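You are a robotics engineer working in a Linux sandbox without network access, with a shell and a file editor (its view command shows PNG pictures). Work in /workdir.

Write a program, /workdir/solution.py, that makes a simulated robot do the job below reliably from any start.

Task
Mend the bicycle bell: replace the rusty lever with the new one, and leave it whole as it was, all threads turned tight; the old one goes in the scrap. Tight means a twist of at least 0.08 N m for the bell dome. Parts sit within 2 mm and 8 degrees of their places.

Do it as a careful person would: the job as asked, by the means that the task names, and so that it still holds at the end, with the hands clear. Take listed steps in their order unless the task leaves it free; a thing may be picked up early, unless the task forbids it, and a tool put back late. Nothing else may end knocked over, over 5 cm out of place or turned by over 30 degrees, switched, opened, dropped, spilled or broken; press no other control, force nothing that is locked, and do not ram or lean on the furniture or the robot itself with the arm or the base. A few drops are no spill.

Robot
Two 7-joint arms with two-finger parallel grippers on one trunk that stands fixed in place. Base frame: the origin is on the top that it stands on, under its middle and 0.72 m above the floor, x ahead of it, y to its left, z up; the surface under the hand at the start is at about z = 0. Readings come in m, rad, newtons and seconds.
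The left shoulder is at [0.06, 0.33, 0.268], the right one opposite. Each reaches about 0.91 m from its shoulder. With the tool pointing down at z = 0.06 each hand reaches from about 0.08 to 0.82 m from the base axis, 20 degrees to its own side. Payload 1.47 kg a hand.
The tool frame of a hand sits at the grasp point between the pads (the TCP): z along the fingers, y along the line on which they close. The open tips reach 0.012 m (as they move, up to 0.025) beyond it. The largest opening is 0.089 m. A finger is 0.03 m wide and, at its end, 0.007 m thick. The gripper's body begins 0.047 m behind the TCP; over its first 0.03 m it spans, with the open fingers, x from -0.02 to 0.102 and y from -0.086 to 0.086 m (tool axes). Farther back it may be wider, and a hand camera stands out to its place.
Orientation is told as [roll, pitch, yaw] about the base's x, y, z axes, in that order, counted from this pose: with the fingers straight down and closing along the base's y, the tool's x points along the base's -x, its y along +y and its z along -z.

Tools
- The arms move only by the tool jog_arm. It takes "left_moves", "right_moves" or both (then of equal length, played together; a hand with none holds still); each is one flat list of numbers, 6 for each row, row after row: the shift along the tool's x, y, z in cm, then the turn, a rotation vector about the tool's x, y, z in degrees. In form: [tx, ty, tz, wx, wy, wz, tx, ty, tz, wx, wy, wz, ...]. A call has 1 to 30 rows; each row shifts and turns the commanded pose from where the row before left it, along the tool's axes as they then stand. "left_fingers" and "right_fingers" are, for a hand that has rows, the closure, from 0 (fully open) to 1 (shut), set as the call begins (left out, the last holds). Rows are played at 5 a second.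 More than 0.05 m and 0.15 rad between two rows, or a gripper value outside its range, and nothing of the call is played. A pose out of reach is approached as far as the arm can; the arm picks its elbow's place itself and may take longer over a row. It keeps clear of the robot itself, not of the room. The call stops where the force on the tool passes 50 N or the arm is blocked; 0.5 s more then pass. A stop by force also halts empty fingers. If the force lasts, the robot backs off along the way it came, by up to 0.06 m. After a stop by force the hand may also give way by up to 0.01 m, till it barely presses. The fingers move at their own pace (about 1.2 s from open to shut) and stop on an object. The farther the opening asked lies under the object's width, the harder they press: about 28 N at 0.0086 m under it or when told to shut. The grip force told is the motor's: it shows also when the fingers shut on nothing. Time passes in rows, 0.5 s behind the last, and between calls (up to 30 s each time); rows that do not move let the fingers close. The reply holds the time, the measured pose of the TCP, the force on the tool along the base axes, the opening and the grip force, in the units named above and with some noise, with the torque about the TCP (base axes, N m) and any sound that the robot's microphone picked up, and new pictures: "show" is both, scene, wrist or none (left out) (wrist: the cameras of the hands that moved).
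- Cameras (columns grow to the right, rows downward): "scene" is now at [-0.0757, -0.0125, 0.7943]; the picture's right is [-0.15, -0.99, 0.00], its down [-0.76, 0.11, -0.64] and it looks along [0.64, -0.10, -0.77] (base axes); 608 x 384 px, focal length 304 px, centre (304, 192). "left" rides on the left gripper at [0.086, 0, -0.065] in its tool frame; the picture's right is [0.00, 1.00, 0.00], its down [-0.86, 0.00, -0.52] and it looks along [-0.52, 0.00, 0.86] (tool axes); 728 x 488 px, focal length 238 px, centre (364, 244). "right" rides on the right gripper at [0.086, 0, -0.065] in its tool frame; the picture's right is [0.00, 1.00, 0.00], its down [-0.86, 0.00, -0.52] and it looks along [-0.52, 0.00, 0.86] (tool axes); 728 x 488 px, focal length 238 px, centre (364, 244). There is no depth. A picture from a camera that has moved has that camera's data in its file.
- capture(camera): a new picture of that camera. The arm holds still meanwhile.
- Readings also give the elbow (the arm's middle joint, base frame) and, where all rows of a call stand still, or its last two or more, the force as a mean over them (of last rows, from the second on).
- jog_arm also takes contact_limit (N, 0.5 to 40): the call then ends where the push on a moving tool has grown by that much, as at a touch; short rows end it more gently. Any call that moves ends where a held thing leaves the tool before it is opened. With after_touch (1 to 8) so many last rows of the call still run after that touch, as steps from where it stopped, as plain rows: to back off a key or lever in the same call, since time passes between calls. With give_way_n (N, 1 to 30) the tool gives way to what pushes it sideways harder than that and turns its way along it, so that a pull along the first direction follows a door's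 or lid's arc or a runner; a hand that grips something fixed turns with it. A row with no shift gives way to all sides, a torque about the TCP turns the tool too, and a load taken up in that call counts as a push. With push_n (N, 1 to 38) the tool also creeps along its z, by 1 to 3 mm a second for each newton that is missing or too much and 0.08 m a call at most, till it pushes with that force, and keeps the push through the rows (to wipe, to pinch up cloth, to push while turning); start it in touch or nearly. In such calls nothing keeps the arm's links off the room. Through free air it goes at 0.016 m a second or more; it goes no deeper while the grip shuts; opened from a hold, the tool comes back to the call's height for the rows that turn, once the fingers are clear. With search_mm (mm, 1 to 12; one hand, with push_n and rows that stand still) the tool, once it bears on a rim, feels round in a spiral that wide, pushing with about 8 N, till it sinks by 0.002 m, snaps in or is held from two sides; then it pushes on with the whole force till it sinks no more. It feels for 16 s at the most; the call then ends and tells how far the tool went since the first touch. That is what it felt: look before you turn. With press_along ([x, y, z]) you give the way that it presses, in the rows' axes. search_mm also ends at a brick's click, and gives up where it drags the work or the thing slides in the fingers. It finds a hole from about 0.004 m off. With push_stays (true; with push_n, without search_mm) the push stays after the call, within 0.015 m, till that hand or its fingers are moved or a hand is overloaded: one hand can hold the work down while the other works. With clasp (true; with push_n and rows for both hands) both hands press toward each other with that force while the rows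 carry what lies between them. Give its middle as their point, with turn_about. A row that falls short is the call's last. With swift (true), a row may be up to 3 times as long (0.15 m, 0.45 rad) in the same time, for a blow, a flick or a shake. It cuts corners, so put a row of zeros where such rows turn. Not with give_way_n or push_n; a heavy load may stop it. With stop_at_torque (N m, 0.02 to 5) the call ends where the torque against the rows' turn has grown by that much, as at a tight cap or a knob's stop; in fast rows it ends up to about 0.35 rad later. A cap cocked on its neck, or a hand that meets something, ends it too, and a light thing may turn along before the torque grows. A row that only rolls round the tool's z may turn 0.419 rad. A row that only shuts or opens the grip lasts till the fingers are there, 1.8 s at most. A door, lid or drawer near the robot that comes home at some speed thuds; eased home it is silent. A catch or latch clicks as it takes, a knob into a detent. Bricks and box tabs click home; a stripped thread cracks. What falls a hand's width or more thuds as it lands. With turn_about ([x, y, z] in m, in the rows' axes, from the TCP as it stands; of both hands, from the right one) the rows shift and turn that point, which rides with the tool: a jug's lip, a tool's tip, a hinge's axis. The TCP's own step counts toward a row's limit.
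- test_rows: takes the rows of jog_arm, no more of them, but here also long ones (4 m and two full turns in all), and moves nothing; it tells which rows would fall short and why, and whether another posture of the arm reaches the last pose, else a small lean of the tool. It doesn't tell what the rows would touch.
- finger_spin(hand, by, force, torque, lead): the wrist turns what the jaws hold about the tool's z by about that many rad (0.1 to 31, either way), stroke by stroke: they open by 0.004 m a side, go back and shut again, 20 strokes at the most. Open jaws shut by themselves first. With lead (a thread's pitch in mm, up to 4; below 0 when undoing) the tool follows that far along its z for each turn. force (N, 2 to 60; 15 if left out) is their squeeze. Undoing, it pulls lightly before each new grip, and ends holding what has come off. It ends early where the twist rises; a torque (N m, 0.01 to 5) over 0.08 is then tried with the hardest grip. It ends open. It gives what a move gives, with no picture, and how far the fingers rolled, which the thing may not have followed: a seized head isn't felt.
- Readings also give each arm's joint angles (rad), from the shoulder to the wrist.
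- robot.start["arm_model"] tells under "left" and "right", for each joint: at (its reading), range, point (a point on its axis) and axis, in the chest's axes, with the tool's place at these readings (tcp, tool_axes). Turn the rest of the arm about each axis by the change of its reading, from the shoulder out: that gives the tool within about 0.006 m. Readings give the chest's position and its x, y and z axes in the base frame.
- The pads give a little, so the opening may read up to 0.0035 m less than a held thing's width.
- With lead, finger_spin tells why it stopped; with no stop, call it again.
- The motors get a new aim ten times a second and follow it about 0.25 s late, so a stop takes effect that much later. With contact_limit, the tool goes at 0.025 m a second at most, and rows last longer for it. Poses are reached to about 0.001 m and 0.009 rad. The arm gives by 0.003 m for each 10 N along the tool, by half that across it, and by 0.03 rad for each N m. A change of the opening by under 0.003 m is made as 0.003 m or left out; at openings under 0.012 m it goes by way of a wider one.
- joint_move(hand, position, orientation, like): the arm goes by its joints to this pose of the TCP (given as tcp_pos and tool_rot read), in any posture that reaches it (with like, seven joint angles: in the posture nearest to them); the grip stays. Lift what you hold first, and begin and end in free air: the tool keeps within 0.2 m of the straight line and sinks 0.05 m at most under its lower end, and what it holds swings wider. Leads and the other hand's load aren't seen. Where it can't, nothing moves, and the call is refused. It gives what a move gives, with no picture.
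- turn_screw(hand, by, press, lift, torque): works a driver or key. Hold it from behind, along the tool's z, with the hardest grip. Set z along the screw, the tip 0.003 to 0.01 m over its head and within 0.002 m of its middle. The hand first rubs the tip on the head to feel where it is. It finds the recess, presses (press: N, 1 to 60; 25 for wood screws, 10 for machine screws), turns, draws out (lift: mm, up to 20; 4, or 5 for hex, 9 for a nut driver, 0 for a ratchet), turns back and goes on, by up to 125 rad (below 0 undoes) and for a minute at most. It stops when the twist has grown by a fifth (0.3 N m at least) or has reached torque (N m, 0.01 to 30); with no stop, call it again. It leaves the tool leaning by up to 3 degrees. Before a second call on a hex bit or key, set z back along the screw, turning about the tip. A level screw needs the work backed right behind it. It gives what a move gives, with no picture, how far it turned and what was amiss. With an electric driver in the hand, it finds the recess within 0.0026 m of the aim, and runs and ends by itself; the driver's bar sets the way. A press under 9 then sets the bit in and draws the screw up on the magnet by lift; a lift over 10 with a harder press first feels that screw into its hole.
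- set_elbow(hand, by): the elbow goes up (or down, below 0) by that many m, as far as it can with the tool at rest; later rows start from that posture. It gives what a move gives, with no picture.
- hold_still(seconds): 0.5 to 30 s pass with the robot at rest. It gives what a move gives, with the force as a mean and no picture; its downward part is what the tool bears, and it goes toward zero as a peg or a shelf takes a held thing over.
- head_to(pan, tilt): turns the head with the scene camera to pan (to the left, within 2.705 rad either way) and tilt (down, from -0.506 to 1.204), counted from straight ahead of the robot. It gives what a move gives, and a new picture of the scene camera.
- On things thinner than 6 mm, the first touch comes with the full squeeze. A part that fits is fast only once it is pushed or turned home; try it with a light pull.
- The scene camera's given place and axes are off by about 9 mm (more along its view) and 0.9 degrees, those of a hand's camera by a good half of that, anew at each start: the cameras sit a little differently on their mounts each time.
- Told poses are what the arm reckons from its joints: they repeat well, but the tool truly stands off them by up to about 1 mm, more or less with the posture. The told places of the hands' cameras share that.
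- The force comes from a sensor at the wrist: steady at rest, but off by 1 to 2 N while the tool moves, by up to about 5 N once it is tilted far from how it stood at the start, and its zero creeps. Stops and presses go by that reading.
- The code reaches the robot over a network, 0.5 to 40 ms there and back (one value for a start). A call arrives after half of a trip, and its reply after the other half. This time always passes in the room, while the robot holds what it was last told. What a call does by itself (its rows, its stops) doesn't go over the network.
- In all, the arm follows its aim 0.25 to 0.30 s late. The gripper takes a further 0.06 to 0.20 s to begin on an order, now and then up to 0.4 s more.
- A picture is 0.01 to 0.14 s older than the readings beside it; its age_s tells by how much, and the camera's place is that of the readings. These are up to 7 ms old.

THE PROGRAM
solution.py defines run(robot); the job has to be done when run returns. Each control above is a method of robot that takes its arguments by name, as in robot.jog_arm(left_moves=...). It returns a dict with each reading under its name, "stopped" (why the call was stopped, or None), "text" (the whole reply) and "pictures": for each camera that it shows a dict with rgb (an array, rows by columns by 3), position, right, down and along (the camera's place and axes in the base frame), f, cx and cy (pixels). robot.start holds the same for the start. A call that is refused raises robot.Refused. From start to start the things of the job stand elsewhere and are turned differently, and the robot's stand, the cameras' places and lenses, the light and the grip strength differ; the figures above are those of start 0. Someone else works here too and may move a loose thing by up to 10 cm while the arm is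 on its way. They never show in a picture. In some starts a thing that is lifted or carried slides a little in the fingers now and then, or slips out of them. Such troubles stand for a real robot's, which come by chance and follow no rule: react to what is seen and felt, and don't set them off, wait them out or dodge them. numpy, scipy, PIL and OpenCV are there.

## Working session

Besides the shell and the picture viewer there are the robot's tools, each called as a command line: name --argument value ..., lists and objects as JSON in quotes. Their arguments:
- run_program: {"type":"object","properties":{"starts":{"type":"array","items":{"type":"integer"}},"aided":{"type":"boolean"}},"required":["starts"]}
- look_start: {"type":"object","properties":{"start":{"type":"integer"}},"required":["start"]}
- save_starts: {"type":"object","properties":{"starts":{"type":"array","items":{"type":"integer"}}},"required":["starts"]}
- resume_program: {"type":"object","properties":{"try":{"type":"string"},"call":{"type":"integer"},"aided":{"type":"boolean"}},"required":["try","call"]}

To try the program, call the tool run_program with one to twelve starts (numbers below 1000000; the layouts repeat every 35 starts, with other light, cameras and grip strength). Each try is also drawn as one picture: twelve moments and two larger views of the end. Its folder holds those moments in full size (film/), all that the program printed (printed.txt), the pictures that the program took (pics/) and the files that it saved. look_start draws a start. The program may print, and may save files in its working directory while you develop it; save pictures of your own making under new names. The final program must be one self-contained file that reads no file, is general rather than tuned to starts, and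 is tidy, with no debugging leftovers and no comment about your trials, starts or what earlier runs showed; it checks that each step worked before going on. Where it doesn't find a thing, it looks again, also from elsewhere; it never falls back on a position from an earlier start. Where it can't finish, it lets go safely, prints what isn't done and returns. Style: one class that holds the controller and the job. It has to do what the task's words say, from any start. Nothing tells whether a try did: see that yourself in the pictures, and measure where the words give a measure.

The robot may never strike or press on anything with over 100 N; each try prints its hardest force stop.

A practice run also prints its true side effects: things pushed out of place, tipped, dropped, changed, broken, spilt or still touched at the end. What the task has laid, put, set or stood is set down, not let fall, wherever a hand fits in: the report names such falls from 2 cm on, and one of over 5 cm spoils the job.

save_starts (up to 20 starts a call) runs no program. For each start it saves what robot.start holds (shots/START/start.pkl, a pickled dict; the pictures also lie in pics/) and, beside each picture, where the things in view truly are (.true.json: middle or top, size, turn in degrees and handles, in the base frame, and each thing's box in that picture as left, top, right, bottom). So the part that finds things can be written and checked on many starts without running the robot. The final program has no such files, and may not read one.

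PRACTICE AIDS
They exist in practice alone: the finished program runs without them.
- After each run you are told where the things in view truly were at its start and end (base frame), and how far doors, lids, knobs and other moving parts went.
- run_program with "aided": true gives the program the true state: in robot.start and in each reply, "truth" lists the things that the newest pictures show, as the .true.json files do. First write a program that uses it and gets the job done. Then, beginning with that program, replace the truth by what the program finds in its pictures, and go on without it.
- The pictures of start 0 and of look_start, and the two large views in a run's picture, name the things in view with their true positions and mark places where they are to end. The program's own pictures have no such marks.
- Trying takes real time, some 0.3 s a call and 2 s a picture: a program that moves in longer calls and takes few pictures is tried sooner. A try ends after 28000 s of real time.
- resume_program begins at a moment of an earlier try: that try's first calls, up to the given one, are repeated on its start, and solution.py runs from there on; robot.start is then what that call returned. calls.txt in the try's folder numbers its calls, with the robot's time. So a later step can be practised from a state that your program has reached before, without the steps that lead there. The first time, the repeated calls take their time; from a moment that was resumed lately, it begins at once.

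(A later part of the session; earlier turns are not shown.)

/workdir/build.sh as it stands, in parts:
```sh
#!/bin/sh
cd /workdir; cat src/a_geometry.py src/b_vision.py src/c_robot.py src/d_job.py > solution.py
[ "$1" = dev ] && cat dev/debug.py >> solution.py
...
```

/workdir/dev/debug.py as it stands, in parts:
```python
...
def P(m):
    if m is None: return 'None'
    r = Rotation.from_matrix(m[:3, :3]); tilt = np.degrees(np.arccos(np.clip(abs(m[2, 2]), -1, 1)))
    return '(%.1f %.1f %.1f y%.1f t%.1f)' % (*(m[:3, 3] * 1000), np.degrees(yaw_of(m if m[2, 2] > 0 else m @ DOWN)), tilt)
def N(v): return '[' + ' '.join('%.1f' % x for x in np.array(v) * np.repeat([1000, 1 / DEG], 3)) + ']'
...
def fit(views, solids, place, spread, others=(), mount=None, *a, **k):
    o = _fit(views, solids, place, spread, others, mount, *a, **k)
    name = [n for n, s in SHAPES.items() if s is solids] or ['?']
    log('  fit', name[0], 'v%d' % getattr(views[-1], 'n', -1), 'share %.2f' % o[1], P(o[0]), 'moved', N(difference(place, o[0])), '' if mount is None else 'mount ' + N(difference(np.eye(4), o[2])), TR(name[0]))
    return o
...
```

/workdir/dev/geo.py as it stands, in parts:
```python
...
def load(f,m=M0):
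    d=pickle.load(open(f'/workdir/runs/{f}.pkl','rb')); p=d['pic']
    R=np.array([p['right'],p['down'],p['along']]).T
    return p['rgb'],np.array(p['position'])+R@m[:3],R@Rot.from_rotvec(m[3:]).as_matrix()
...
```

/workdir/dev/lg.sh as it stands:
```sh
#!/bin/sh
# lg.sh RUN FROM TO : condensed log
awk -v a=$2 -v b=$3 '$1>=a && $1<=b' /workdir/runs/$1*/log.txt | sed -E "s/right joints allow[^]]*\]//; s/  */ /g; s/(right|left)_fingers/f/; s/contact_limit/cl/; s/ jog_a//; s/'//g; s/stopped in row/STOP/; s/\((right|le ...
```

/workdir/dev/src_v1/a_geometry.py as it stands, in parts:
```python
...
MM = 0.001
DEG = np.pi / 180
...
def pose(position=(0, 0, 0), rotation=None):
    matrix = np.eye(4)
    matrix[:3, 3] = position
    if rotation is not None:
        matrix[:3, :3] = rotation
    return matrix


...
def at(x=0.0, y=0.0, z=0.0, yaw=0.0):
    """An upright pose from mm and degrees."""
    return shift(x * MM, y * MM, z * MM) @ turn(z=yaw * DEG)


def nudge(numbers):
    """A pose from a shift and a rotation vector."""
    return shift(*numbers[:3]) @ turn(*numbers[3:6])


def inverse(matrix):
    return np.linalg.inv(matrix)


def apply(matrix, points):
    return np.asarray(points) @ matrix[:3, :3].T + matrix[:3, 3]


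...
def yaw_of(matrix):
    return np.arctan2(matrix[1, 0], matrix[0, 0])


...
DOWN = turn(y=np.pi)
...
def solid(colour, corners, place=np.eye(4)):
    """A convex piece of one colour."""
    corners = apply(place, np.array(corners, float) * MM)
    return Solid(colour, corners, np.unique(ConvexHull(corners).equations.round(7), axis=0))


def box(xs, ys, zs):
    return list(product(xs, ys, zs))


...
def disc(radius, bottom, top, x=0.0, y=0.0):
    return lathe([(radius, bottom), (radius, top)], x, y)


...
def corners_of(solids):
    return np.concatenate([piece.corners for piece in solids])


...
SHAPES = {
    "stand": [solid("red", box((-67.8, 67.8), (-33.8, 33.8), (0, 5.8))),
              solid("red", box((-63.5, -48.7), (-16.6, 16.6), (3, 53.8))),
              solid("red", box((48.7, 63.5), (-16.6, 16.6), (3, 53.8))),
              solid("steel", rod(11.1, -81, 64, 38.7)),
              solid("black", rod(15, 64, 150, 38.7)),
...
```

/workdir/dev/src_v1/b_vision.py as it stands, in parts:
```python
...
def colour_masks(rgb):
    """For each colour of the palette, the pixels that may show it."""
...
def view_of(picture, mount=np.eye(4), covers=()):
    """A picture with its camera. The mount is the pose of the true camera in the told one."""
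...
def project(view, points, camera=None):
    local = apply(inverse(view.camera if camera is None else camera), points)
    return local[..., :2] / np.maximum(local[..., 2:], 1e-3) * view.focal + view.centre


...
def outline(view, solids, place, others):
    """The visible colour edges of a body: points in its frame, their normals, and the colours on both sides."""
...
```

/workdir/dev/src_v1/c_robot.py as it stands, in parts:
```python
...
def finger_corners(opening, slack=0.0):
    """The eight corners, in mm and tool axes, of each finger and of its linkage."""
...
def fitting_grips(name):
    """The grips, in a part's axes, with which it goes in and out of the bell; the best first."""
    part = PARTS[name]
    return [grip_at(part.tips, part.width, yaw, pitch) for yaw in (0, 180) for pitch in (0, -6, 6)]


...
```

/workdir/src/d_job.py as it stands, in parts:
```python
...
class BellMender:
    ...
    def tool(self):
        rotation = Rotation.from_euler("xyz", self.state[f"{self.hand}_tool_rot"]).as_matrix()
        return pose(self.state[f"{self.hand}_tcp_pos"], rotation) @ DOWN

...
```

```bash
cd /workdir && cat > dev/vw.py <<'EOF'
import sys, pickle, glob, os
src=''.join(open('/workdir/src/%s.py'%n).read() for n in ('a_geometry','b_vision','c_robot'))
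exec(src, globals())
def loadv(run, n):
    d=glob.glob('/workdir/runs/%s'%run)[0]
    k=pickle.load(open('%s/v%03d.pkl'%(d,n),'rb')); rgb=cv2.imread('%s/v%03d.jpg'%(d,n))[...,::-1].astype(np.float32).copy()
    fingers=[solid('black',c) for c in finger_corners(k['width'],slack=1.0)]
    v=SimpleNamespace(rgb=rgb,masks=colour_masks(rgb),covers=[(fingers,k['tool'])] if k.get('tool') is not None else [],size=np.array(rgb.shape[1::-1]),n=n,**k)
    return v
def bodies(v, without=None): return [(SHAPES[n],p) for n,p in v.places.items() if n not in (without,'leaflet')]
def draw(v,items,s=6,pad=14,others=(),lines=True,box_=None):
    A=[]; P=[]
    for so,T in items:
        P.append(project(v,apply(T,corners_of(so))))
        if lines: A.append(project(v,apply(T,outline(v,so,T,list(others))[0])))
    P=np.concatenate(P); x0,y0=np.maximum(P.min(0)-pad,0).astype(int); x1,y1=(P.max(0)+pad).astype(int)
    if box_ is not None: x0,y0,x1,y1=box_
    im=cv2.resize(v.rgb[y0:y1,x0:x1,::-1].astype('uint8'),None,fx=s,fy=s,interpolation=cv2.INTER_CUBIC)
    for a in A:
        for x,y in (a-[x0,y0]+.5)*s-.5: cv2.circle(im,(int(round(x)),int(round(y))),1,(255,0,255),-1)
    return im
def tile(L,cols,w,h,out):
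    o=[]
    for i in L:
        k=min(w/i.shape[1],h/i.shape[0]); i=cv2.resize(i,None,fx=k,fy=k,interpolation=cv2.INTER_AREA if k<1 else cv2.INTER_CUBIC)[:h,:w]; o.append(cv2.copyMakeBorder(i,0,h-i.shape[0],0,w-i.shape[1],0))
    while len(o)%cols: o.append(o[0]*0)
    cv2.imwrite(out,np.vstack([np.hstack(o[k:k+cols]) for k in range(0,len(o),cols)]))
def P(m):
    tilt=np.degrees(np.arccos(np.clip(abs(m[2,2]),-1,1)))
    return '(%.1f %.1f %.1f y%.1f t%.1f)'%(*(m[:3,3]*1000),np.degrees(yaw_of(m if m[2,2]>0 else m@DOWN)),tilt)
def N(v): return '['+' '.join('%5.1f'%x for x in np.array(v)*np.repeat([1000,1/DEG],3))+']'
EOF
for r in 015_start0 018_start1 018_start2; do grep -E "fit new lever|held vs" runs/$r/log.txt | cut -c1-170; echo; done
cat > /tmp/a.py <<'EOF'
exec(open('/workdir/dev/vw.py').read())
L=[]
for run,ns in (('018_start1',(17,18,19)),):
    for n in ns:
        v=loadv(run,n); T=v.tool@v.held if v.load else v.places['new lever']
        if v.load: T=v.tool@inverse(fitting_grips('new lever')[1].tool) if n==18 else T
        else: T=fit([v],SHAPES['new lever'],T,(6,6,0,0,0,10))[0]
        L+= [draw(v,[(SHAPES['new lever'],T)],lines=False),draw(v,[(SHAPES['new lever'],T)])]
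tile(L,2,700,520,'/workdir/view/a.png')
EOF
python3 /tmp/a.py
```

```text
  34   53.4      fit new lever v6 share 1.00 (382.9 -175.8 0.3 y0.5 t0.0) moved [-2.5 0.4 0.0 0.0 0.0 0.5]  TRUE [0.392, -0.171, 0.007] y112.0 t0
  34   53.4      fit new lever v5 share 0.96 (383.4 -179.2 0.3 y6.3 t0.0) moved [-0.3 1.6 0.0 0.0 0.0 -3.7]  TRUE [0.392, -0.171, 0.007] y112.0 t0
  34   53.4      fit new lever v0 share 0.96 (384.0 -176.4 0.3 y1.0 t0.0) moved [-1.0 0.0 0.0 0.0 0.0 1.0]  TRUE [0.392, -0.171, 0.007] y112.0 t0
 103  195.9     held vs grip [0.1 0.7 -0.9 -0.1 0.9 0.5]
 119  216.7     held vs grip [-0.3 0.0 0.0 -0.2 -0.6 -0.3]
 134  237.0     held vs grip [0.6 -0.1 0.1 0.4 2.3 -0.2]
 160  275.4        fit new lever v15 share 0.89 (384.7 -176.7 0.3 y0.8 t0.0) moved [1.9 -0.9 0.0 0.0 0.0 0.3]  TRUE [0.392, -0.171, 0.007] y112.0 t0
 165  281.1      fit new lever v16 share 0.81 (384.1 -176.4 60.6 y-1.6 t0.5) moved [-0.5 0.3 0.5 0.3 0.3 -2.5]  TRUE [0.392, -0.17, 0.067] y110.0 t0
 165  281.1    held vs grip [0.4 0.3 -0.5 0.1 0.2 -2.3]
 168  285.4      fit new lever v17 share 0.75 (545.1 -86.5 101.5 y-111.6 t0.4) moved [-1.0 0.3 -0.1 0.2 0.5 0.0]  TRUE [0.547, -0.098, 0.108] y1.0 t1
 168  285.4    held vs grip [-0.6 0.6 -0.6 0.3 0.6 -2.2]
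 182  306.5    held vs grip [-0.1 -0.1 0.3 0.2 2.6 0.3]
 185  308.9    held vs grip [-0.5 -0.1 0.2 0.0 3.5 0.1]
 199  327.8    held vs grip [-1.3 0.2 0.2 -0.2 -0.0 0.3]
 202  329.9    held vs grip [-1.1 0.4 0.2 -0.4 -0.1 0.2]
 211  345.6      fit new lever v24 share 1.00 (544.4 -87.5 66.3 y-111.8 t0.0) moved [0.1 -0.0 0.0 0.0 0.0 -0.1]  TRUE [0.545, -0.098, 0.073] y1.0 t0
 226  363.0    held vs grip [-1.6 0.3 -0.1 -0.1 0.4 0.7]
 229  365.0    held vs grip [-1.7 0.5 0.1 -0.2 0.9 1.2]

  34   48.3      fit new lever v0 share 0.98 (218.5 -216.7 -0.4 y95.5 t0.0) moved [-2.0 0.8 0.0 0.0 0.0 -4.5]  TRUE [0.214, -0.209, 0.007] y-155.0 t0
  34   48.3      fit new lever v4 share 0.88 (218.7 -217.1 -0.4 y95.6 t0.0) moved [-1.2 1.1 0.0 0.0 0.0 -4.4]  TRUE [0.214, -0.209, 0.007] y-155.0 t0
  34   48.3      fit new lever v5 share 0.76 (217.6 -217.3 -0.4 y94.3 t0.0) moved [0.5 -1.1 0.0 0.0 0.0 4.3]  TRUE [0.214, -0.209, 0.007] y-155.0 t0
  85  128.5     held vs grip [-0.8 -0.7 1.5 0.1 -0.3 -41.9]
 101  151.3     held vs grip [0.4 0.0 -0.5 -0.2 0.1 0.7]
 116  170.3     held vs grip [1.3 0.3 0.0 0.2 0.1 0.1]
 142  206.9         fit new lever v15 share 0.88 (220.9 -215.9 -0.4 y95.3 t0.0) moved [0.5 -2.5 0.0 0.0 0.0 -0.3]  TRUE [0.214, -0.209, 0.007] y-155.0 t0
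 149  213.9         fit new lever v16 share 0.79 (289.6 -160.5 60.3 y93.4 t0.3) moved [-1.4 0.8 1.2 0.0 -0.3 -1.9]  TRUE [0.283, -0.152, 0.067] y-155.0 t0
 149  213.9       held vs grip [-1.2 0.8 1.3 -0.1 -0.2 -1.5]
 158  223.3        fit new lever v17 share 0.89 (290.2 -158.2 -0.4 y95.3 t0.0) moved [1.8 -0.3 0.0 0.0 0.0 0.1]  TRUE [0.283, -0.151, 0.007] y-154.0 t0
 163  228.8      fit new lever v18 share 0.68 (290.7 -158.8 61.6 y93.6 t0.4) moved [-1.3 0.2 1.4 -0.0 -0.4 -1.7]  TRUE [0.283, -0.15, 0.068] y-155.0 t0
 163  228.8    held vs grip [-1.1 0.2 1.5 0.2 -0.4 -1.9]
 166  232.4      fit new lever v19 share 0.83 (262.4 -291.9 100.6 y159.7 t0.1) moved [-0.9 -0.8 0.2 0.1 -0.1 -0.4]  TRUE [0.25, -0.296, 0.106] y-88.0 t0
 166  232.4    held vs grip [-2.0 -0.6 1.7 0.2 -0.5 -2.2]

  35   56.8      fit new lever v7 share 0.69 (546.9 98.5 -0.5 y-159.8 t0.0) moved [-0.7 1.0 0.0 0.0 0.0 0.2]  TRUE [0.538, 0.091, 0.007] y-49.0 t0
  35   56.8      fit new lever v5 share 0.61 (499.0 73.1 -0.5 y35.2 t0.0) moved [0.4 2.3 0.0 0.0 0.0 -4.8]  TRUE [0.538, 0.091, 0.007] y-49.0 t0
  35   56.8      fit new lever v1 share 0.89 (546.6 98.5 -0.5 y-160.5 t0.0) moved [-1.4 -0.2 0.0 0.0 0.0 -0.5]  TRUE [0.538, 0.091, 0.007] y-49.0 t0
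  88  143.7     held vs grip [-0.8 -0.5 2.4 0.0 -0.3 -42.5]
 104  163.9     held vs grip [-1.4 0.3 -0.0 -0.2 0.3 0.8]
 119  183.3     held vs grip [1.1 -0.1 -0.8 -0.1 -0.1 -0.1]
 145  219.6        fit new lever v15 share 0.89 (543.3 100.4 -0.5 y-159.7 t0.0) moved [2.5 -2.9 0.0 0.0 0.0 0.8]  TRUE [0.538, 0.091, 0.007] y-49.0 t0
 150  225.4      fit new lever v16 share 0.79 (544.3 101.3 60.9 y-161.6 t0.6) moved [-1.7 0.2 1.0 -0.1 -0.6 -1.9]  TRUE [0.537, 0.091, 0.067] y-50.0 t0
 150  225.4    held vs grip [-1.7 0.2 0.8 -0.3 -0.2 -2.0]
 153  229.5      fit new lever v17 share 0.76 (515.6 251.6 100.1 y-66.6 t0.4) moved [-0.5 -0.6 0.6 0.1 0.0 -1.1]  TRUE [0.527, 0.245, 0.106] y46.0 t1
 153  229.5    held vs grip [-2.2 -0.3 1.4 -0.2 -0.2 -3.1]
```

View /workdir/view/a.png

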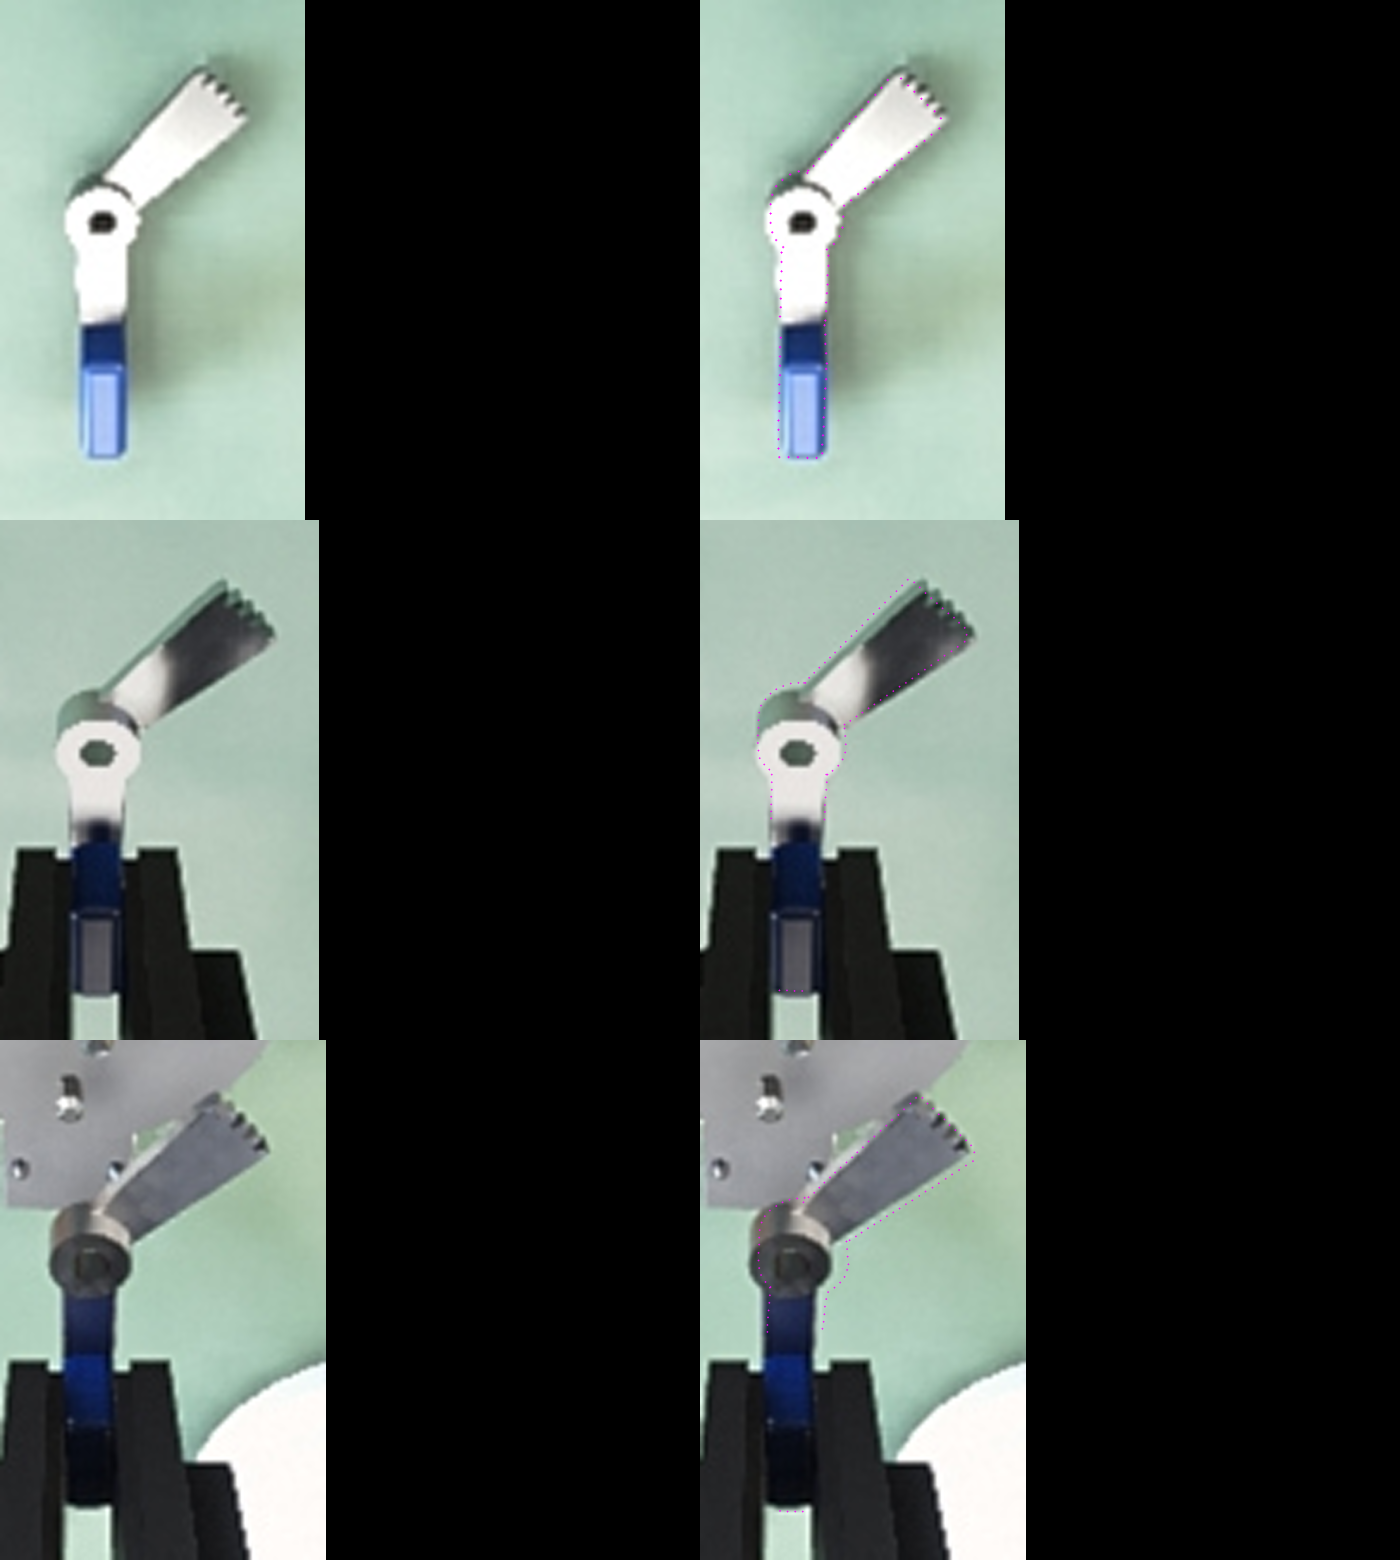

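```bash
cd /workdir && cat >> dev/vw.py <<'EOF'
M0=nudge(np.array([4.06,2.35,-1.61,.458,.089,.382])*np.repeat([MM,DEG],3))
def loadold(f,h='right'):
    k=pickle.load(open(f'/workdir/runs/{f}.pkl','rb')); l=k['last']
    tool=pose(l[h+'_tcp_pos'],Rotation.from_euler('xyz',l[h+'_tool_rot']).as_matrix())@DOWN
    v=view_of(k['pic'],M0,[([solid('black',c) for c in finger_corners(l[h+'_grip_width'],slack=1.0)],tool)]); v.tool=tool; v.n=f; return v
EOF
python3 - <<'EOF'
import json
t=json.load(open('/workdir/shots/0/pics/000_scene.true.json')) if False else None
import glob
for f in glob.glob('/workdir/shots/0/**/*.true.json',recursive=True)[:1]:
    print(open(f).read()[:2500])
EOF
cat > /tmp/a.py <<'EOF'
exec(open('/workdir/dev/vw.py').read())
L=[]
T=at(384.6,-176.7,0,1)
for f in ['003_start0/lev1','003_start0/lev2','003_start0/lev3','003_start0/lev4','005_start0/lside0','005_start0/lside1']:
    v=loadold(f); L+=[draw(v,[(SHAPES['new lever'],T)],lines=False,pad=8)]
tile(L,3,520,480,'/workdir/view/a.png')
EOF
python3 /tmp/a.py
```

```text
{"time_s": 0.0, "things": [{"name": "new lever", "centre": [0.392, -0.171, 0.007], "size": [0.038, 0.049, 0.014], "yaw": 112.0, "tilt": 0, "foot_top_z": [0.0, 0.014], "box": [332, 226, 339, 244]}, {"name": "bell dome", "centre": [0.55, -0.07, 0.084], "size": [0.058, 0.058, 0.026], "yaw": 0.0, "tilt": 0, "foot_top_z": [0.071, 0.097], "box": [286, 176, 304, 193]}, {"name": "rusty lever", "centre": [0.544, -0.098, 0.073], "size": [0.038, 0.049, 0.014], "yaw": 0.0, "tilt": 0, "foot_top_z": [0.066, 0.08], "box": [303, 186, 312, 190]}, {"name": "bikebell scrap", "top": [0.81, -0.06, 0.004], "size": [0.104, 0.094], "yaw": 0.0}, {"name": "leaflet", "centre": [0.628, 0.165, 0.133], "size": [0.42, 0.193, 0.265], "yaw": 5.0, "tilt": 0, "foot_top_z":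 [0.0, 0.265], "box": [184, 143, 261, 247]}]}
```

View /workdir/view/a.png

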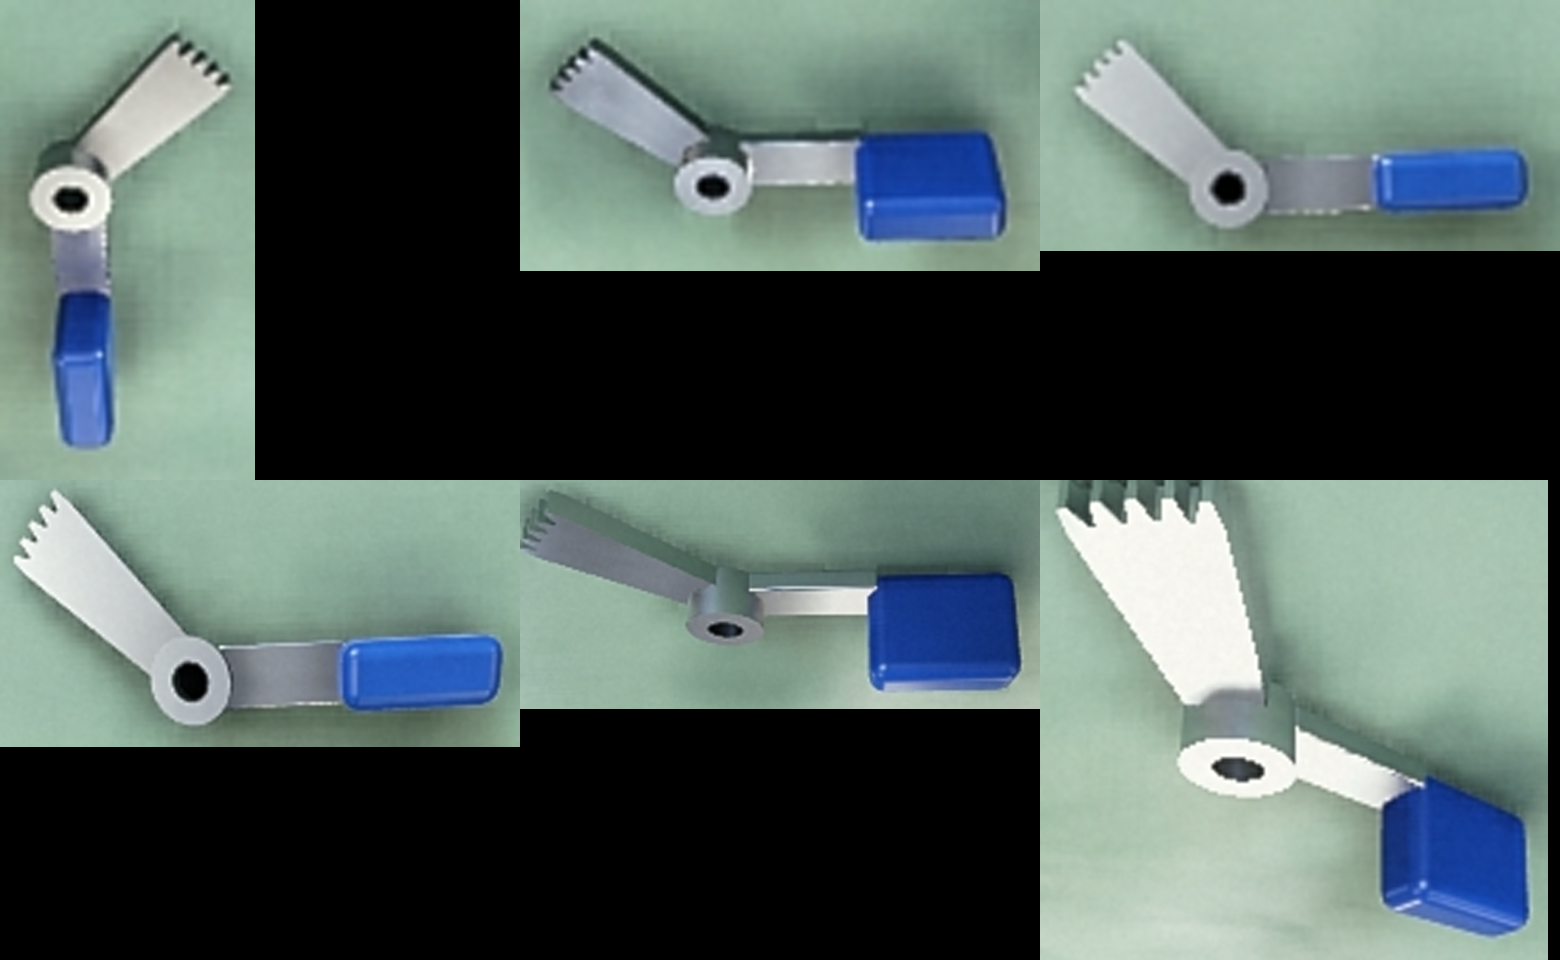

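```bash
cd /workdir && cat > dev/dims2.py <<'EOF'
exec(open('/workdir/dev/vw.py').read())
from scipy.optimize import least_squares
def rounded(xs,ys,zs,r,rb=None):
    out=[]
    for sx,sy,sz in product((0,1),repeat=3):
        c=np.array([xs[sx],ys[sy],zs[sz]]); s=np.array([1-2*sx,1-2*sy,1-2*sz])
        for k in range(3): out.append(c+s*r*(np.arange(3)!=k))
    return out
def sdist(poly,pts):
    h=cv2.convexHull(poly.astype(np.float32),returnPoints=False)[:,0]; p=poly[h]; e=np.roll(p,-1,0)-p; n=e[:,::-1]*[1,-1]; l=np.linalg.norm(n,axis=1); p,n=p[l>1e-6],n[l>1e-6]/l[l>1e-6,None]
    return ((pts[:,None]-p)*n).sum(2).max(1)
def optimise(D,keys,scene,views,reaches=(4,3,2,2,1.5),prior=1.0):
    D=dict(D); D0=dict(D)
    for reach in reaches:
        M=[]
        for vi,v in enumerate(views):
            so,T,others=scene(D,vi)
            for k,pc in enumerate(so):
                pts,nrm,pix,w=match(v,[pc],T,[(so[:k]+so[k+1:],T),*others],reach)
                if len(pts): M.append((vi,k,pix,w))
        def res(x):
            d=dict(D); d.update(zip(keys,x)); S={}; out=[]
            for vi,k,pix,w in M:
                if vi not in S: S[vi]=scene(d,vi)
                so,T,_=S[vi]; out.append(np.sqrt(w)*sdist(project(views[vi],apply(T,so[k].corners)),pix))
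            return np.concatenate(out+[prior*(np.array(x)-[D0[k] for k in keys])])
        r=least_squares(res,[D[k] for k in keys],loss='cauchy',f_scale=0.3*reach,diff_step=None,x_scale=1,max_nfev=8,jac=lambda x:np.stack([(res(x+0.02*e)-res(x))/0.02 for e in np.eye(len(x))],1))
        D.update(zip(keys,r.x)); print(reach,'rms %.2f'%np.sqrt(np.mean(r.fun**2)),len(r.fun))
    print({k:round(float(D[k]),2) for k in keys}); return D
if __name__=='__main__':
    views=[loadold(f) for f in ['003_start0/lev1','003_start0/lev2','003_start0/lev3','003_start0/lev4','005_start0/lside0','005_start0/lside1']]
    D=dict(X=384.6,Y=-176.7,Z=0.3,A=1,hub=5,hz=6,hole=2.2,aw=3.5,az=2.5,sz=2.5,p0=18.4,p1=35.4,pw=3.5,ph=14,pb=0,r=1,sa=138,sl=21.6,w0=2.9,w1=4.6)
    for i in range(6): D['u%d'%i]=D['v%d'%i]=0
    from functools import lru_cache
    @lru_cache(2000)
    def model(t):
        d=dict(t)
        return [solid('blue',rounded((d['p0'],d['p1']),(-d['pw'],d['pw']),(d['pb'],d['ph']),d['r'])),
            solid('steel',disc(d['hub'],d['hz']-.05,d['hz'])),solid('table',disc(d['hub']-.1,0,d['hz']-.06)),solid('table',disc(d['hole'],d['hz'],d['hz']+.05)),
            solid('steel',box((0,20),(-d['aw'],d['aw']),(d['az']-.05,d['az']))),
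            solid('steel',box((0,),(-d['w0'],d['w0']),(d['sz']-.05,d['sz']))+box((d['sl'],),(-d['w1'],d['w1']),(d['sz']-.05,d['sz'])),at(yaw=d['sa']))]
    def scene(d,i):
        so=model(tuple((k,v) for k,v in d.items() if k[0] not in 'uvXYZA'))
        c=views[i].camera
        return so,pose(c[:3,0]*d['u%d'%i]*.3*MM+c[:3,1]*d['v%d'%i]*.3*MM)@at(d['X'],d['Y'],d['Z'],d['A']),[]
    _m=match
    def match(v,so,T,o,reach):
        r=_m(v,so,T,o,reach)
        return r if not (so[0].colour=='table' and np.ptp(so[0].corners[:,2])>1*MM) else [x[:0] for x in r]
    D=optimise(D,[k for k in D if k not in('pb',)],scene,views)
    tile([draw(v,[scene(D,i)[:2]],pad=8) for i,v in enumerate(views)],3,520,480,'/workdir/view/a.png')
EOF
time python3 dev/dims2.py
```

```text
4 rms 0.97 1204
3 rms 0.44 1265
2 rms 0.45 1266
2 rms 0.44 1266
1.5 rms 0.46 1265
{'X': 382.91, 'Y': -176.6, 'Z': 0.28, 'A': 2.11, 'hub': 4.94, 'hz': 5.77, 'hole': 2.11, 'aw': 3.63, 'az': 2.1, 'sz': 2.21, 'p0': 18.32, 'p1': 35.99, 'pw': 3.44, 'ph': 13.65, 'r': 1.19, 'sa': 134.92, 'sl': 22.3, 'w0': 3.03, 'w1': 4.74, 'u0': -3.46, 'v0': 3.2, 'u1': 3.18, 'v1': 2.71, 'u2': 4.34, 'v2': 4.55, 'u3': 5.06, 'v3': 0.65, 'u4': 3.6, 'v4': -0.48, 'u5': 3.57, 'v5': 0.06}
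real	0m5.710s
user	0m8.608s
sys	0m0.147s
```

View /workdir/view/a.png

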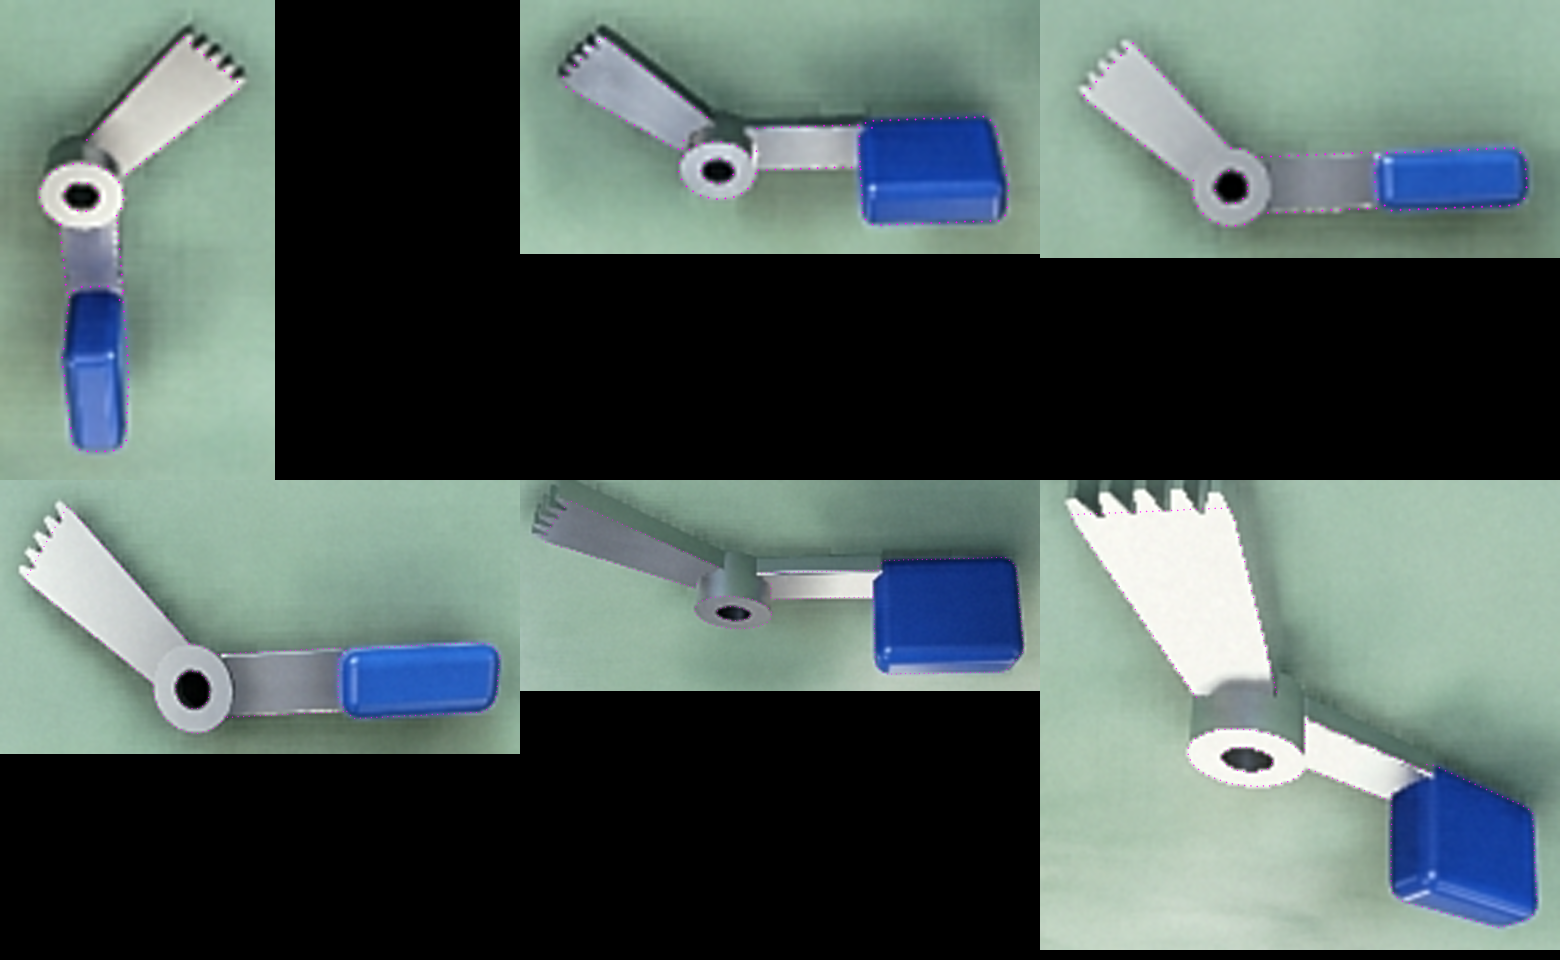

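```bash
cd /workdir && grep -E "fit (gear|striker|dome|rusty)" runs/015_start0/log.txt runs/018_start1/log.txt runs/018_start2/log.txt | sed -E 's/runs\///; s/log.txt://; s/  */ /g' | cut -c1-160
cat > /tmp/a.py <<'EOF'
exec(open('/workdir/dev/vw.py').read())
L=[]
for run in ('015_start0','018_start1','018_start2'):
  for n in range(8,40):
    try: v=loadv(run,n)
    except FileNotFoundError: break
    if v.load in('gear','striker'):
        T=v.tool@v.held; L+=[draw(v,[(SHAPES[v.load],T)],pad=6)]
tile(L,5,320,440,'/workdir/view/a.png')
EOF
python3 /tmp/a.py
```

```text
015_start0/ 103 195.9 fit dome v8 share 0.98 (610.5 -170.3 58.5 y-111.0 t0.9) moved [0.1 0.7 -0.9 -0.1 0.9 0.5] TRUE [0.609, -0.171, 0.07] y-37.0 t0
015_start0/ 112 207.3 fit striker v9 share 0.98 (551.1 -69.5 66.3 y-0.1 t0.0) moved [-0.5 0.1 0.0 0.0 0.0 0.1] TRUE [0.55, -0.07, 0.075] y0.0 t0
015_start0/ 119 216.7 fit striker v10 share 0.92 (520.3 -170.5 60.7 y-0.4 t0.6) moved [-0.2 0.0 -0.0 -0.0 -0.4 -0.3] TRUE [0.519, -0.171, 0.069] y0.0 t0
015_start0/ 134 237.0 fit gear v11 share 0.88 (429.0 -20.6 59.5 y168.5 t2.4) moved [0.6 -0.1 -0.1 0.2 2.3 0.1] TRUE [0.428, -0.021, 0.065] y12.0 t0
015_start0/ 143 249.3 fit rusty lever v12 share 0.90 (543.0 -86.8 66.3 y-111.7 t0.0) moved [-0.0 -1.5 0.0 0.0 0.0 -0.0] TRUE [0.544, -0.098, 0.073] y0.0 t0
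015_start0/ 177 300.3 fit gear v18 share 0.84 (430.1 -19.4 0.3 y168.4 t0.0) moved [-0.0 -0.6 0.0 0.0 0.0 -0.0] TRUE [0.429, -0.021, 0.006] y12.0 t0
015_start0/ 182 306.5 fit gear v19 share 0.81 (429.9 -20.0 59.9 y168.3 t2.2) moved [-0.0 -0.1 -0.2 0.1 2.1 -0.1] TRUE [0.429, -0.02, 0.066] y11.0 t0
015_start0/ 185 308.9 fit gear v20 share 0.81 (567.0 -73.9 100.0 y168.2 t0.9) moved [-0.3 -0.0 -0.1 -0.2 1.0 -0.1] TRUE [0.566, -0.074, 0.106] y11.0 t2
015_start0/ 194 322.0 fit striker v21 share 0.96 (519.0 -169.6 0.3 y-0.2 t0.0) moved [-1.0 0.4 0.0 0.0 0.0 -0.1] TRUE [0.517, -0.17, 0.009] y0.0 t0
015_start0/ 199 327.8 fit striker v22 share 0.90 (517.6 -170.1 60.8 y0.0 t0.3) moved [-0.9 0.2 -0.0 -0.3 -0.1 0.2] TRUE [0.517, -0.17, 0.07] y0.0 t0
015_start0/ 202 329.9 fit striker v23 share 0.88 (552.1 -69.8 100.9 y-0.0 t0.5) moved [0.3 0.2 -0.0 -0.2 -0.1 -0.1] TRUE [0.551, -0.07, 0.11] y0.0 t0
015_start0/ 216 350.6 fit striker v25 share 0.99 (551.3 -69.7 66.3 y-0.3 t0.0) moved [-0.2 -0.1 0.0 0.0 0.0 -0.2] TRUE [0.55, -0.07, 0.075] y0.0 t0
015_start0/ 221 356.9 fit dome v26 share 0.97 (609.4 -169.9 0.3 y-111.5 t0.0) moved [0.1 -0.6 0.0 0.0 0.0 0.0] TRUE [0.609, -0.17, 0.013] y-37.0 t0
015_start0/ 226 363.0 fit dome v27 share 0.99 (610.1 -169.2 60.9 y-111.1 t0.6) moved [-0.5 0.3 0.5 0.0 0.6 0.5] TRUE [0.609, -0.17, 0.073] y-37.0 t0
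015_start0/ 229 365.0 fit dome v28 share 0.98 (551.3 -70.1 107.7 y-111.2 t0.4) moved [-0.1 0.2 0.2 -0.0 0.5 0.5] TRUE [0.55, -0.071, 0.119] y-38.0 t1
018_start1/ 85 128.5 fit dome v8 share 0.92 (379.5 -299.4 61.0 y-152.4 t0.1) moved [-0.1 -1.1 1.5 0.2 -0.3 -0.3] TRUE [0.38, -0.3, 0.074] y-42.0 t0
018_start1/ 94 142.5 fit striker v9 share 0.97 (279.6 -299.1 65.6 y-88.7 t0.0) moved [-0.2 0.3 0.0 0.0 0.0 -0.1] TRUE [0.28, -0.3, 0.075] y-90.0 t0
018_start1/ 101 151.3 fit striker v10 share 0.79 (369.8 -209.4 59.6 y-88.1 t0.2) moved [0.1 0.0 -0.1 0.0 -0.0 0.6] TRUE [0.37, -0.209, 0.069] y-89.0 t5
018_start1/ 116 170.3 fit gear v11 share 0.94 (370.2 -390.3 59.8 y79.9 t0.1) moved [0.8 0.3 0.2 -0.0 -0.0 -0.1] TRUE [0.37, -0.392, 0.066] y-89.0 t0
018_start1/ 125 182.5 fit rusty lever v12 share 0.91 (262.5 -290.3 65.6 y159.3 t0.0) moved [-0.3 -2.7 0.0 0.0 0.0 -0.6] TRUE [0.252, -0.294, 0.073] y-90.0 t0
018_start2/ 88 143.7 fit dome v8 share 0.86 (498.6 390.0 61.2 y-62.9 t0.3) moved [-0.2 -0.9 2.4 0.1 -0.2 0.4] TRUE [0.499, 0.39, 0.073] y53.0 t0
018_start2/ 97 154.9 fit striker v9 share 0.96 (507.9 268.6 65.5 y46.0 t0.0) moved [-0.4 0.1 0.0 0.0 0.0 0.0] TRUE [0.509, 0.269, 0.075] y45.0 t0
018_start2/ 104 163.9 fit striker v10 share 0.97 (399.3 189.5 59.7 y47.1 t0.2) moved [-0.5 0.3 -0.0 -0.1 -0.1 1.1] TRUE [0.4, 0.19, 0.069] y46.0 t0
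018_start2/ 119 183.3 fit gear v11 share 0.77 (449.5 119.3 59.3 y-145.4 t0.1) moved [0.7 -0.1 -0.1 0.0 0.1 -0.0] TRUE [0.451, 0.119, 0.066] y45.0 t0
018_start2/ 128 195.2 fit rusty lever v12 share 0.91 (514.3 251.0 65.5 y-66.0 t0.0) moved [-0.5 -1.9 0.0 0.0 0.0 -0.5] TRUE [0.525, 0.245, 0.073] y45.0 t0
```

View /workdir/view/a.png

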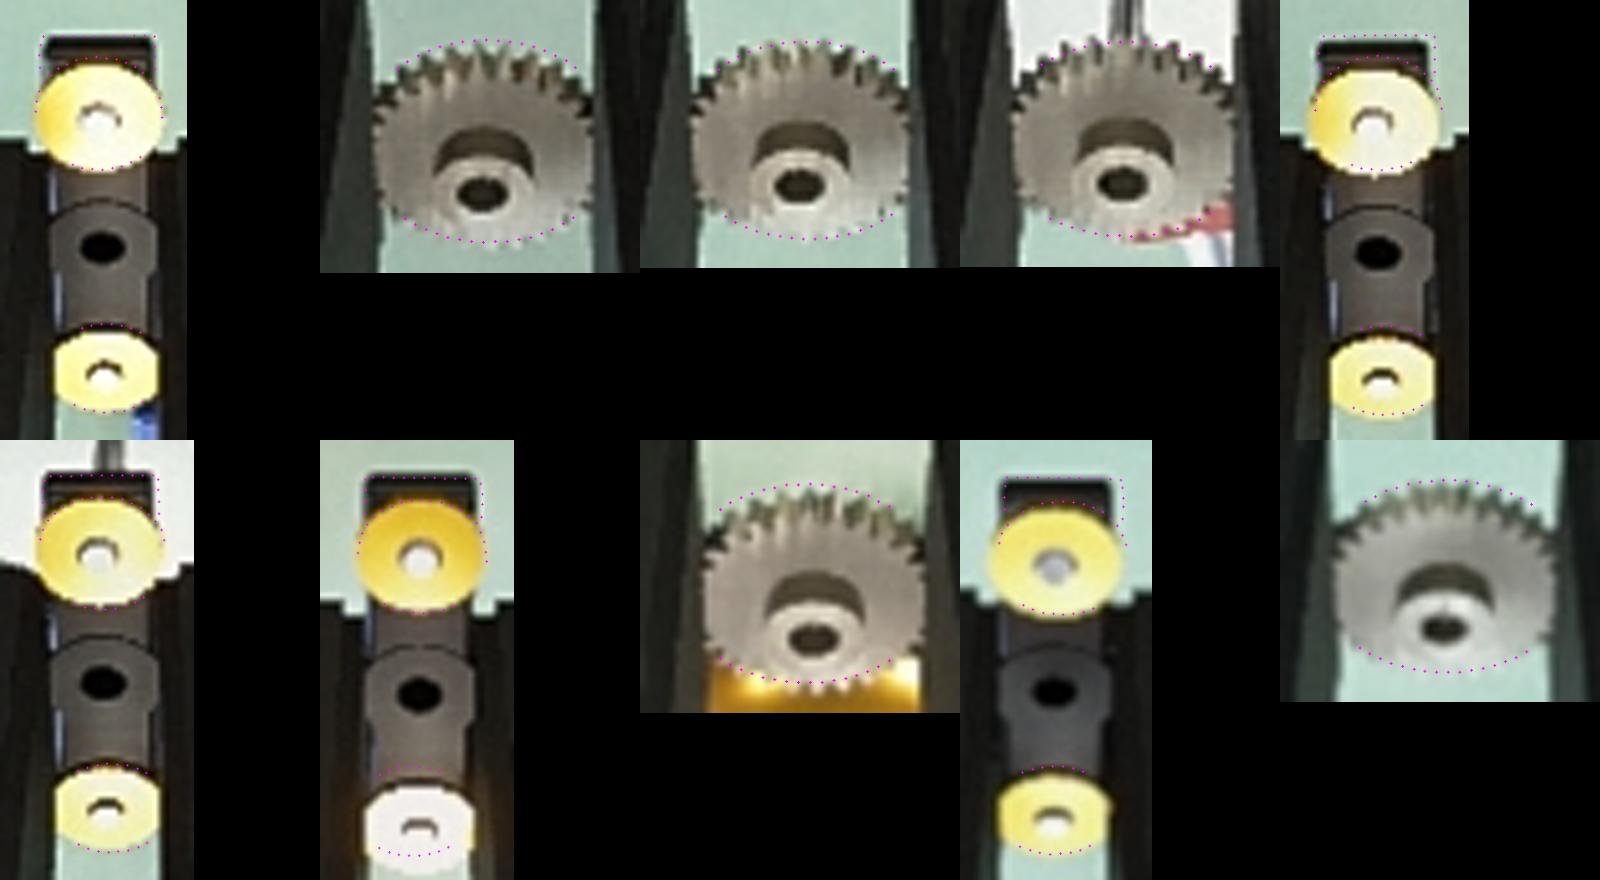

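```bash
cd /workdir && cat > /tmp/a.py <<'EOF'
exec(open('/workdir/dev/vw.py').read())
L=[]
for run in ('015_start0','018_start1','018_start2'):
    v=loadv(run,12); T=v.places['rusty lever']; print(P(v.places['stand']),P(T))
    L+=[draw(v,[(SHAPES['rusty lever'],T),(SHAPES['stand'][5:],v.places['stand'])],pad=10,others=bodies(v,'rusty lever'))]
tile(L,3,600,760,'/workdir/view/a.png')
EOF
python3 /tmp/a.py; dev/lg.sh 018_start1 92 104 200
```

```text
(551.5 -69.6 0.3 y-0.2 t0.0) (544.4 -87.4 66.3 y-111.7 t0.0)
(279.3 -299.3 -0.4 y-88.6 t0.0) (261.3 -292.7 65.6 y159.9 t0.0)
(508.3 268.7 -0.5 y46.0 t0.0) (516.2 251.3 65.5 y-65.5 t0.0)
 93 142.5 . r 26 {f: 0.76} (279.5 -293.4 162.0 y91.6 t0.1) F [ 0.2 0. -0.1] Tz -0.02 w21.6 q3 -0.33 
 94 142.5 look v9
 94 142.5 fit striker v9 share 0.97 (279.6 -299.1 65.6 y-88.7 t0.0) moved [-0.2 0.3 0.0 0.0 0.0 -0.1] TRUE [0.28, -0.3, 0.075] y-90.0 t0
 95 143.5 . r 2 (279.2 -293.1 132.7 y91.2 t0.1) F [0.2 0. 0.1] Tz 0.0 w21.6 q3 -0.35 
 95 143.5 CLOSE_ON striker
 96 145.5 . r 7 {cl: 4, f: 0.76} (278.5 -293.2 102.7 y91.2 t0.1) F [0.2 0. 0.1] Tz -0.01 w21.6 q3 -0.39 
 97 146.9 . r 1 {f: 0.99} (279.4 -293.0 102.8 y91.2 t0.3) F [ 2.5 -0.2 0. ] Tz 0.01 w11.2 q3 -0.39 
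 98 149.0 . r 8 {cl: 10} (278.9 -293.3 137.8 y91.2 t0.1) F [ 0.2 0. -0.2] Tz -0.01 w11.2 q3 -0.34 TRUE [0.279, -0.3, 0.11] y-89.0 t0
 98 149.0 LAY_DOWN
 100 151.3 . r 8 (369.5 -203.1 96.9 y91.2 t0.3) F [ 0.3 -0.1 0. ] Tz -0.01 w11.2 q3 -0.32 TRUE [0.37, -0.209, 0.07] y-89.0 t5
 101 151.3 look v10
 101 151.3 MEASURE_LOAD
 101 151.3 fit striker v10 share 0.79 (369.8 -209.4 59.6 y-88.1 t0.2) moved [0.1 0.0 -0.1 0.0 -0.0 0.6] TRUE [0.37, -0.209, 0.069] y-89.0 t5
 101 151.3 -> measure_load True
 101 151.3 held vs grip [0.4 0.0 -0.5 -0.2 0.1 0.7]
 102 152.3 . r 2 (370.1 -204.6 66.7 y90.6 t0.0) F [ 0.1 0. -0.1] Tz -0.01 w11.2 q3 -0.33 TRUE [0.37, -0.211, 0.039] y-89.0 t5
 103 153.9 . r 5 {cl: 4} (369.3 -203.2 41.7 y90.7 t0.5) F [ 0.2 -0.1 0. ] Tz -0.02 w11.2 q3 -0.33 TRUE [0.37, -0.21, 0.014] y-89.0 t4
 104 155.9 . r 11 {cl: 2} (369.6 -203.3 36.7 y90.7 t0.5) F [0.2 0.2 0.2] Tz -0.01 w11.2 q3 -0.33 STOP 7 : F changed by as much as was asked; the commanded pose now lies on the rows line, as far along 
 104 155.9 LET_GO
```

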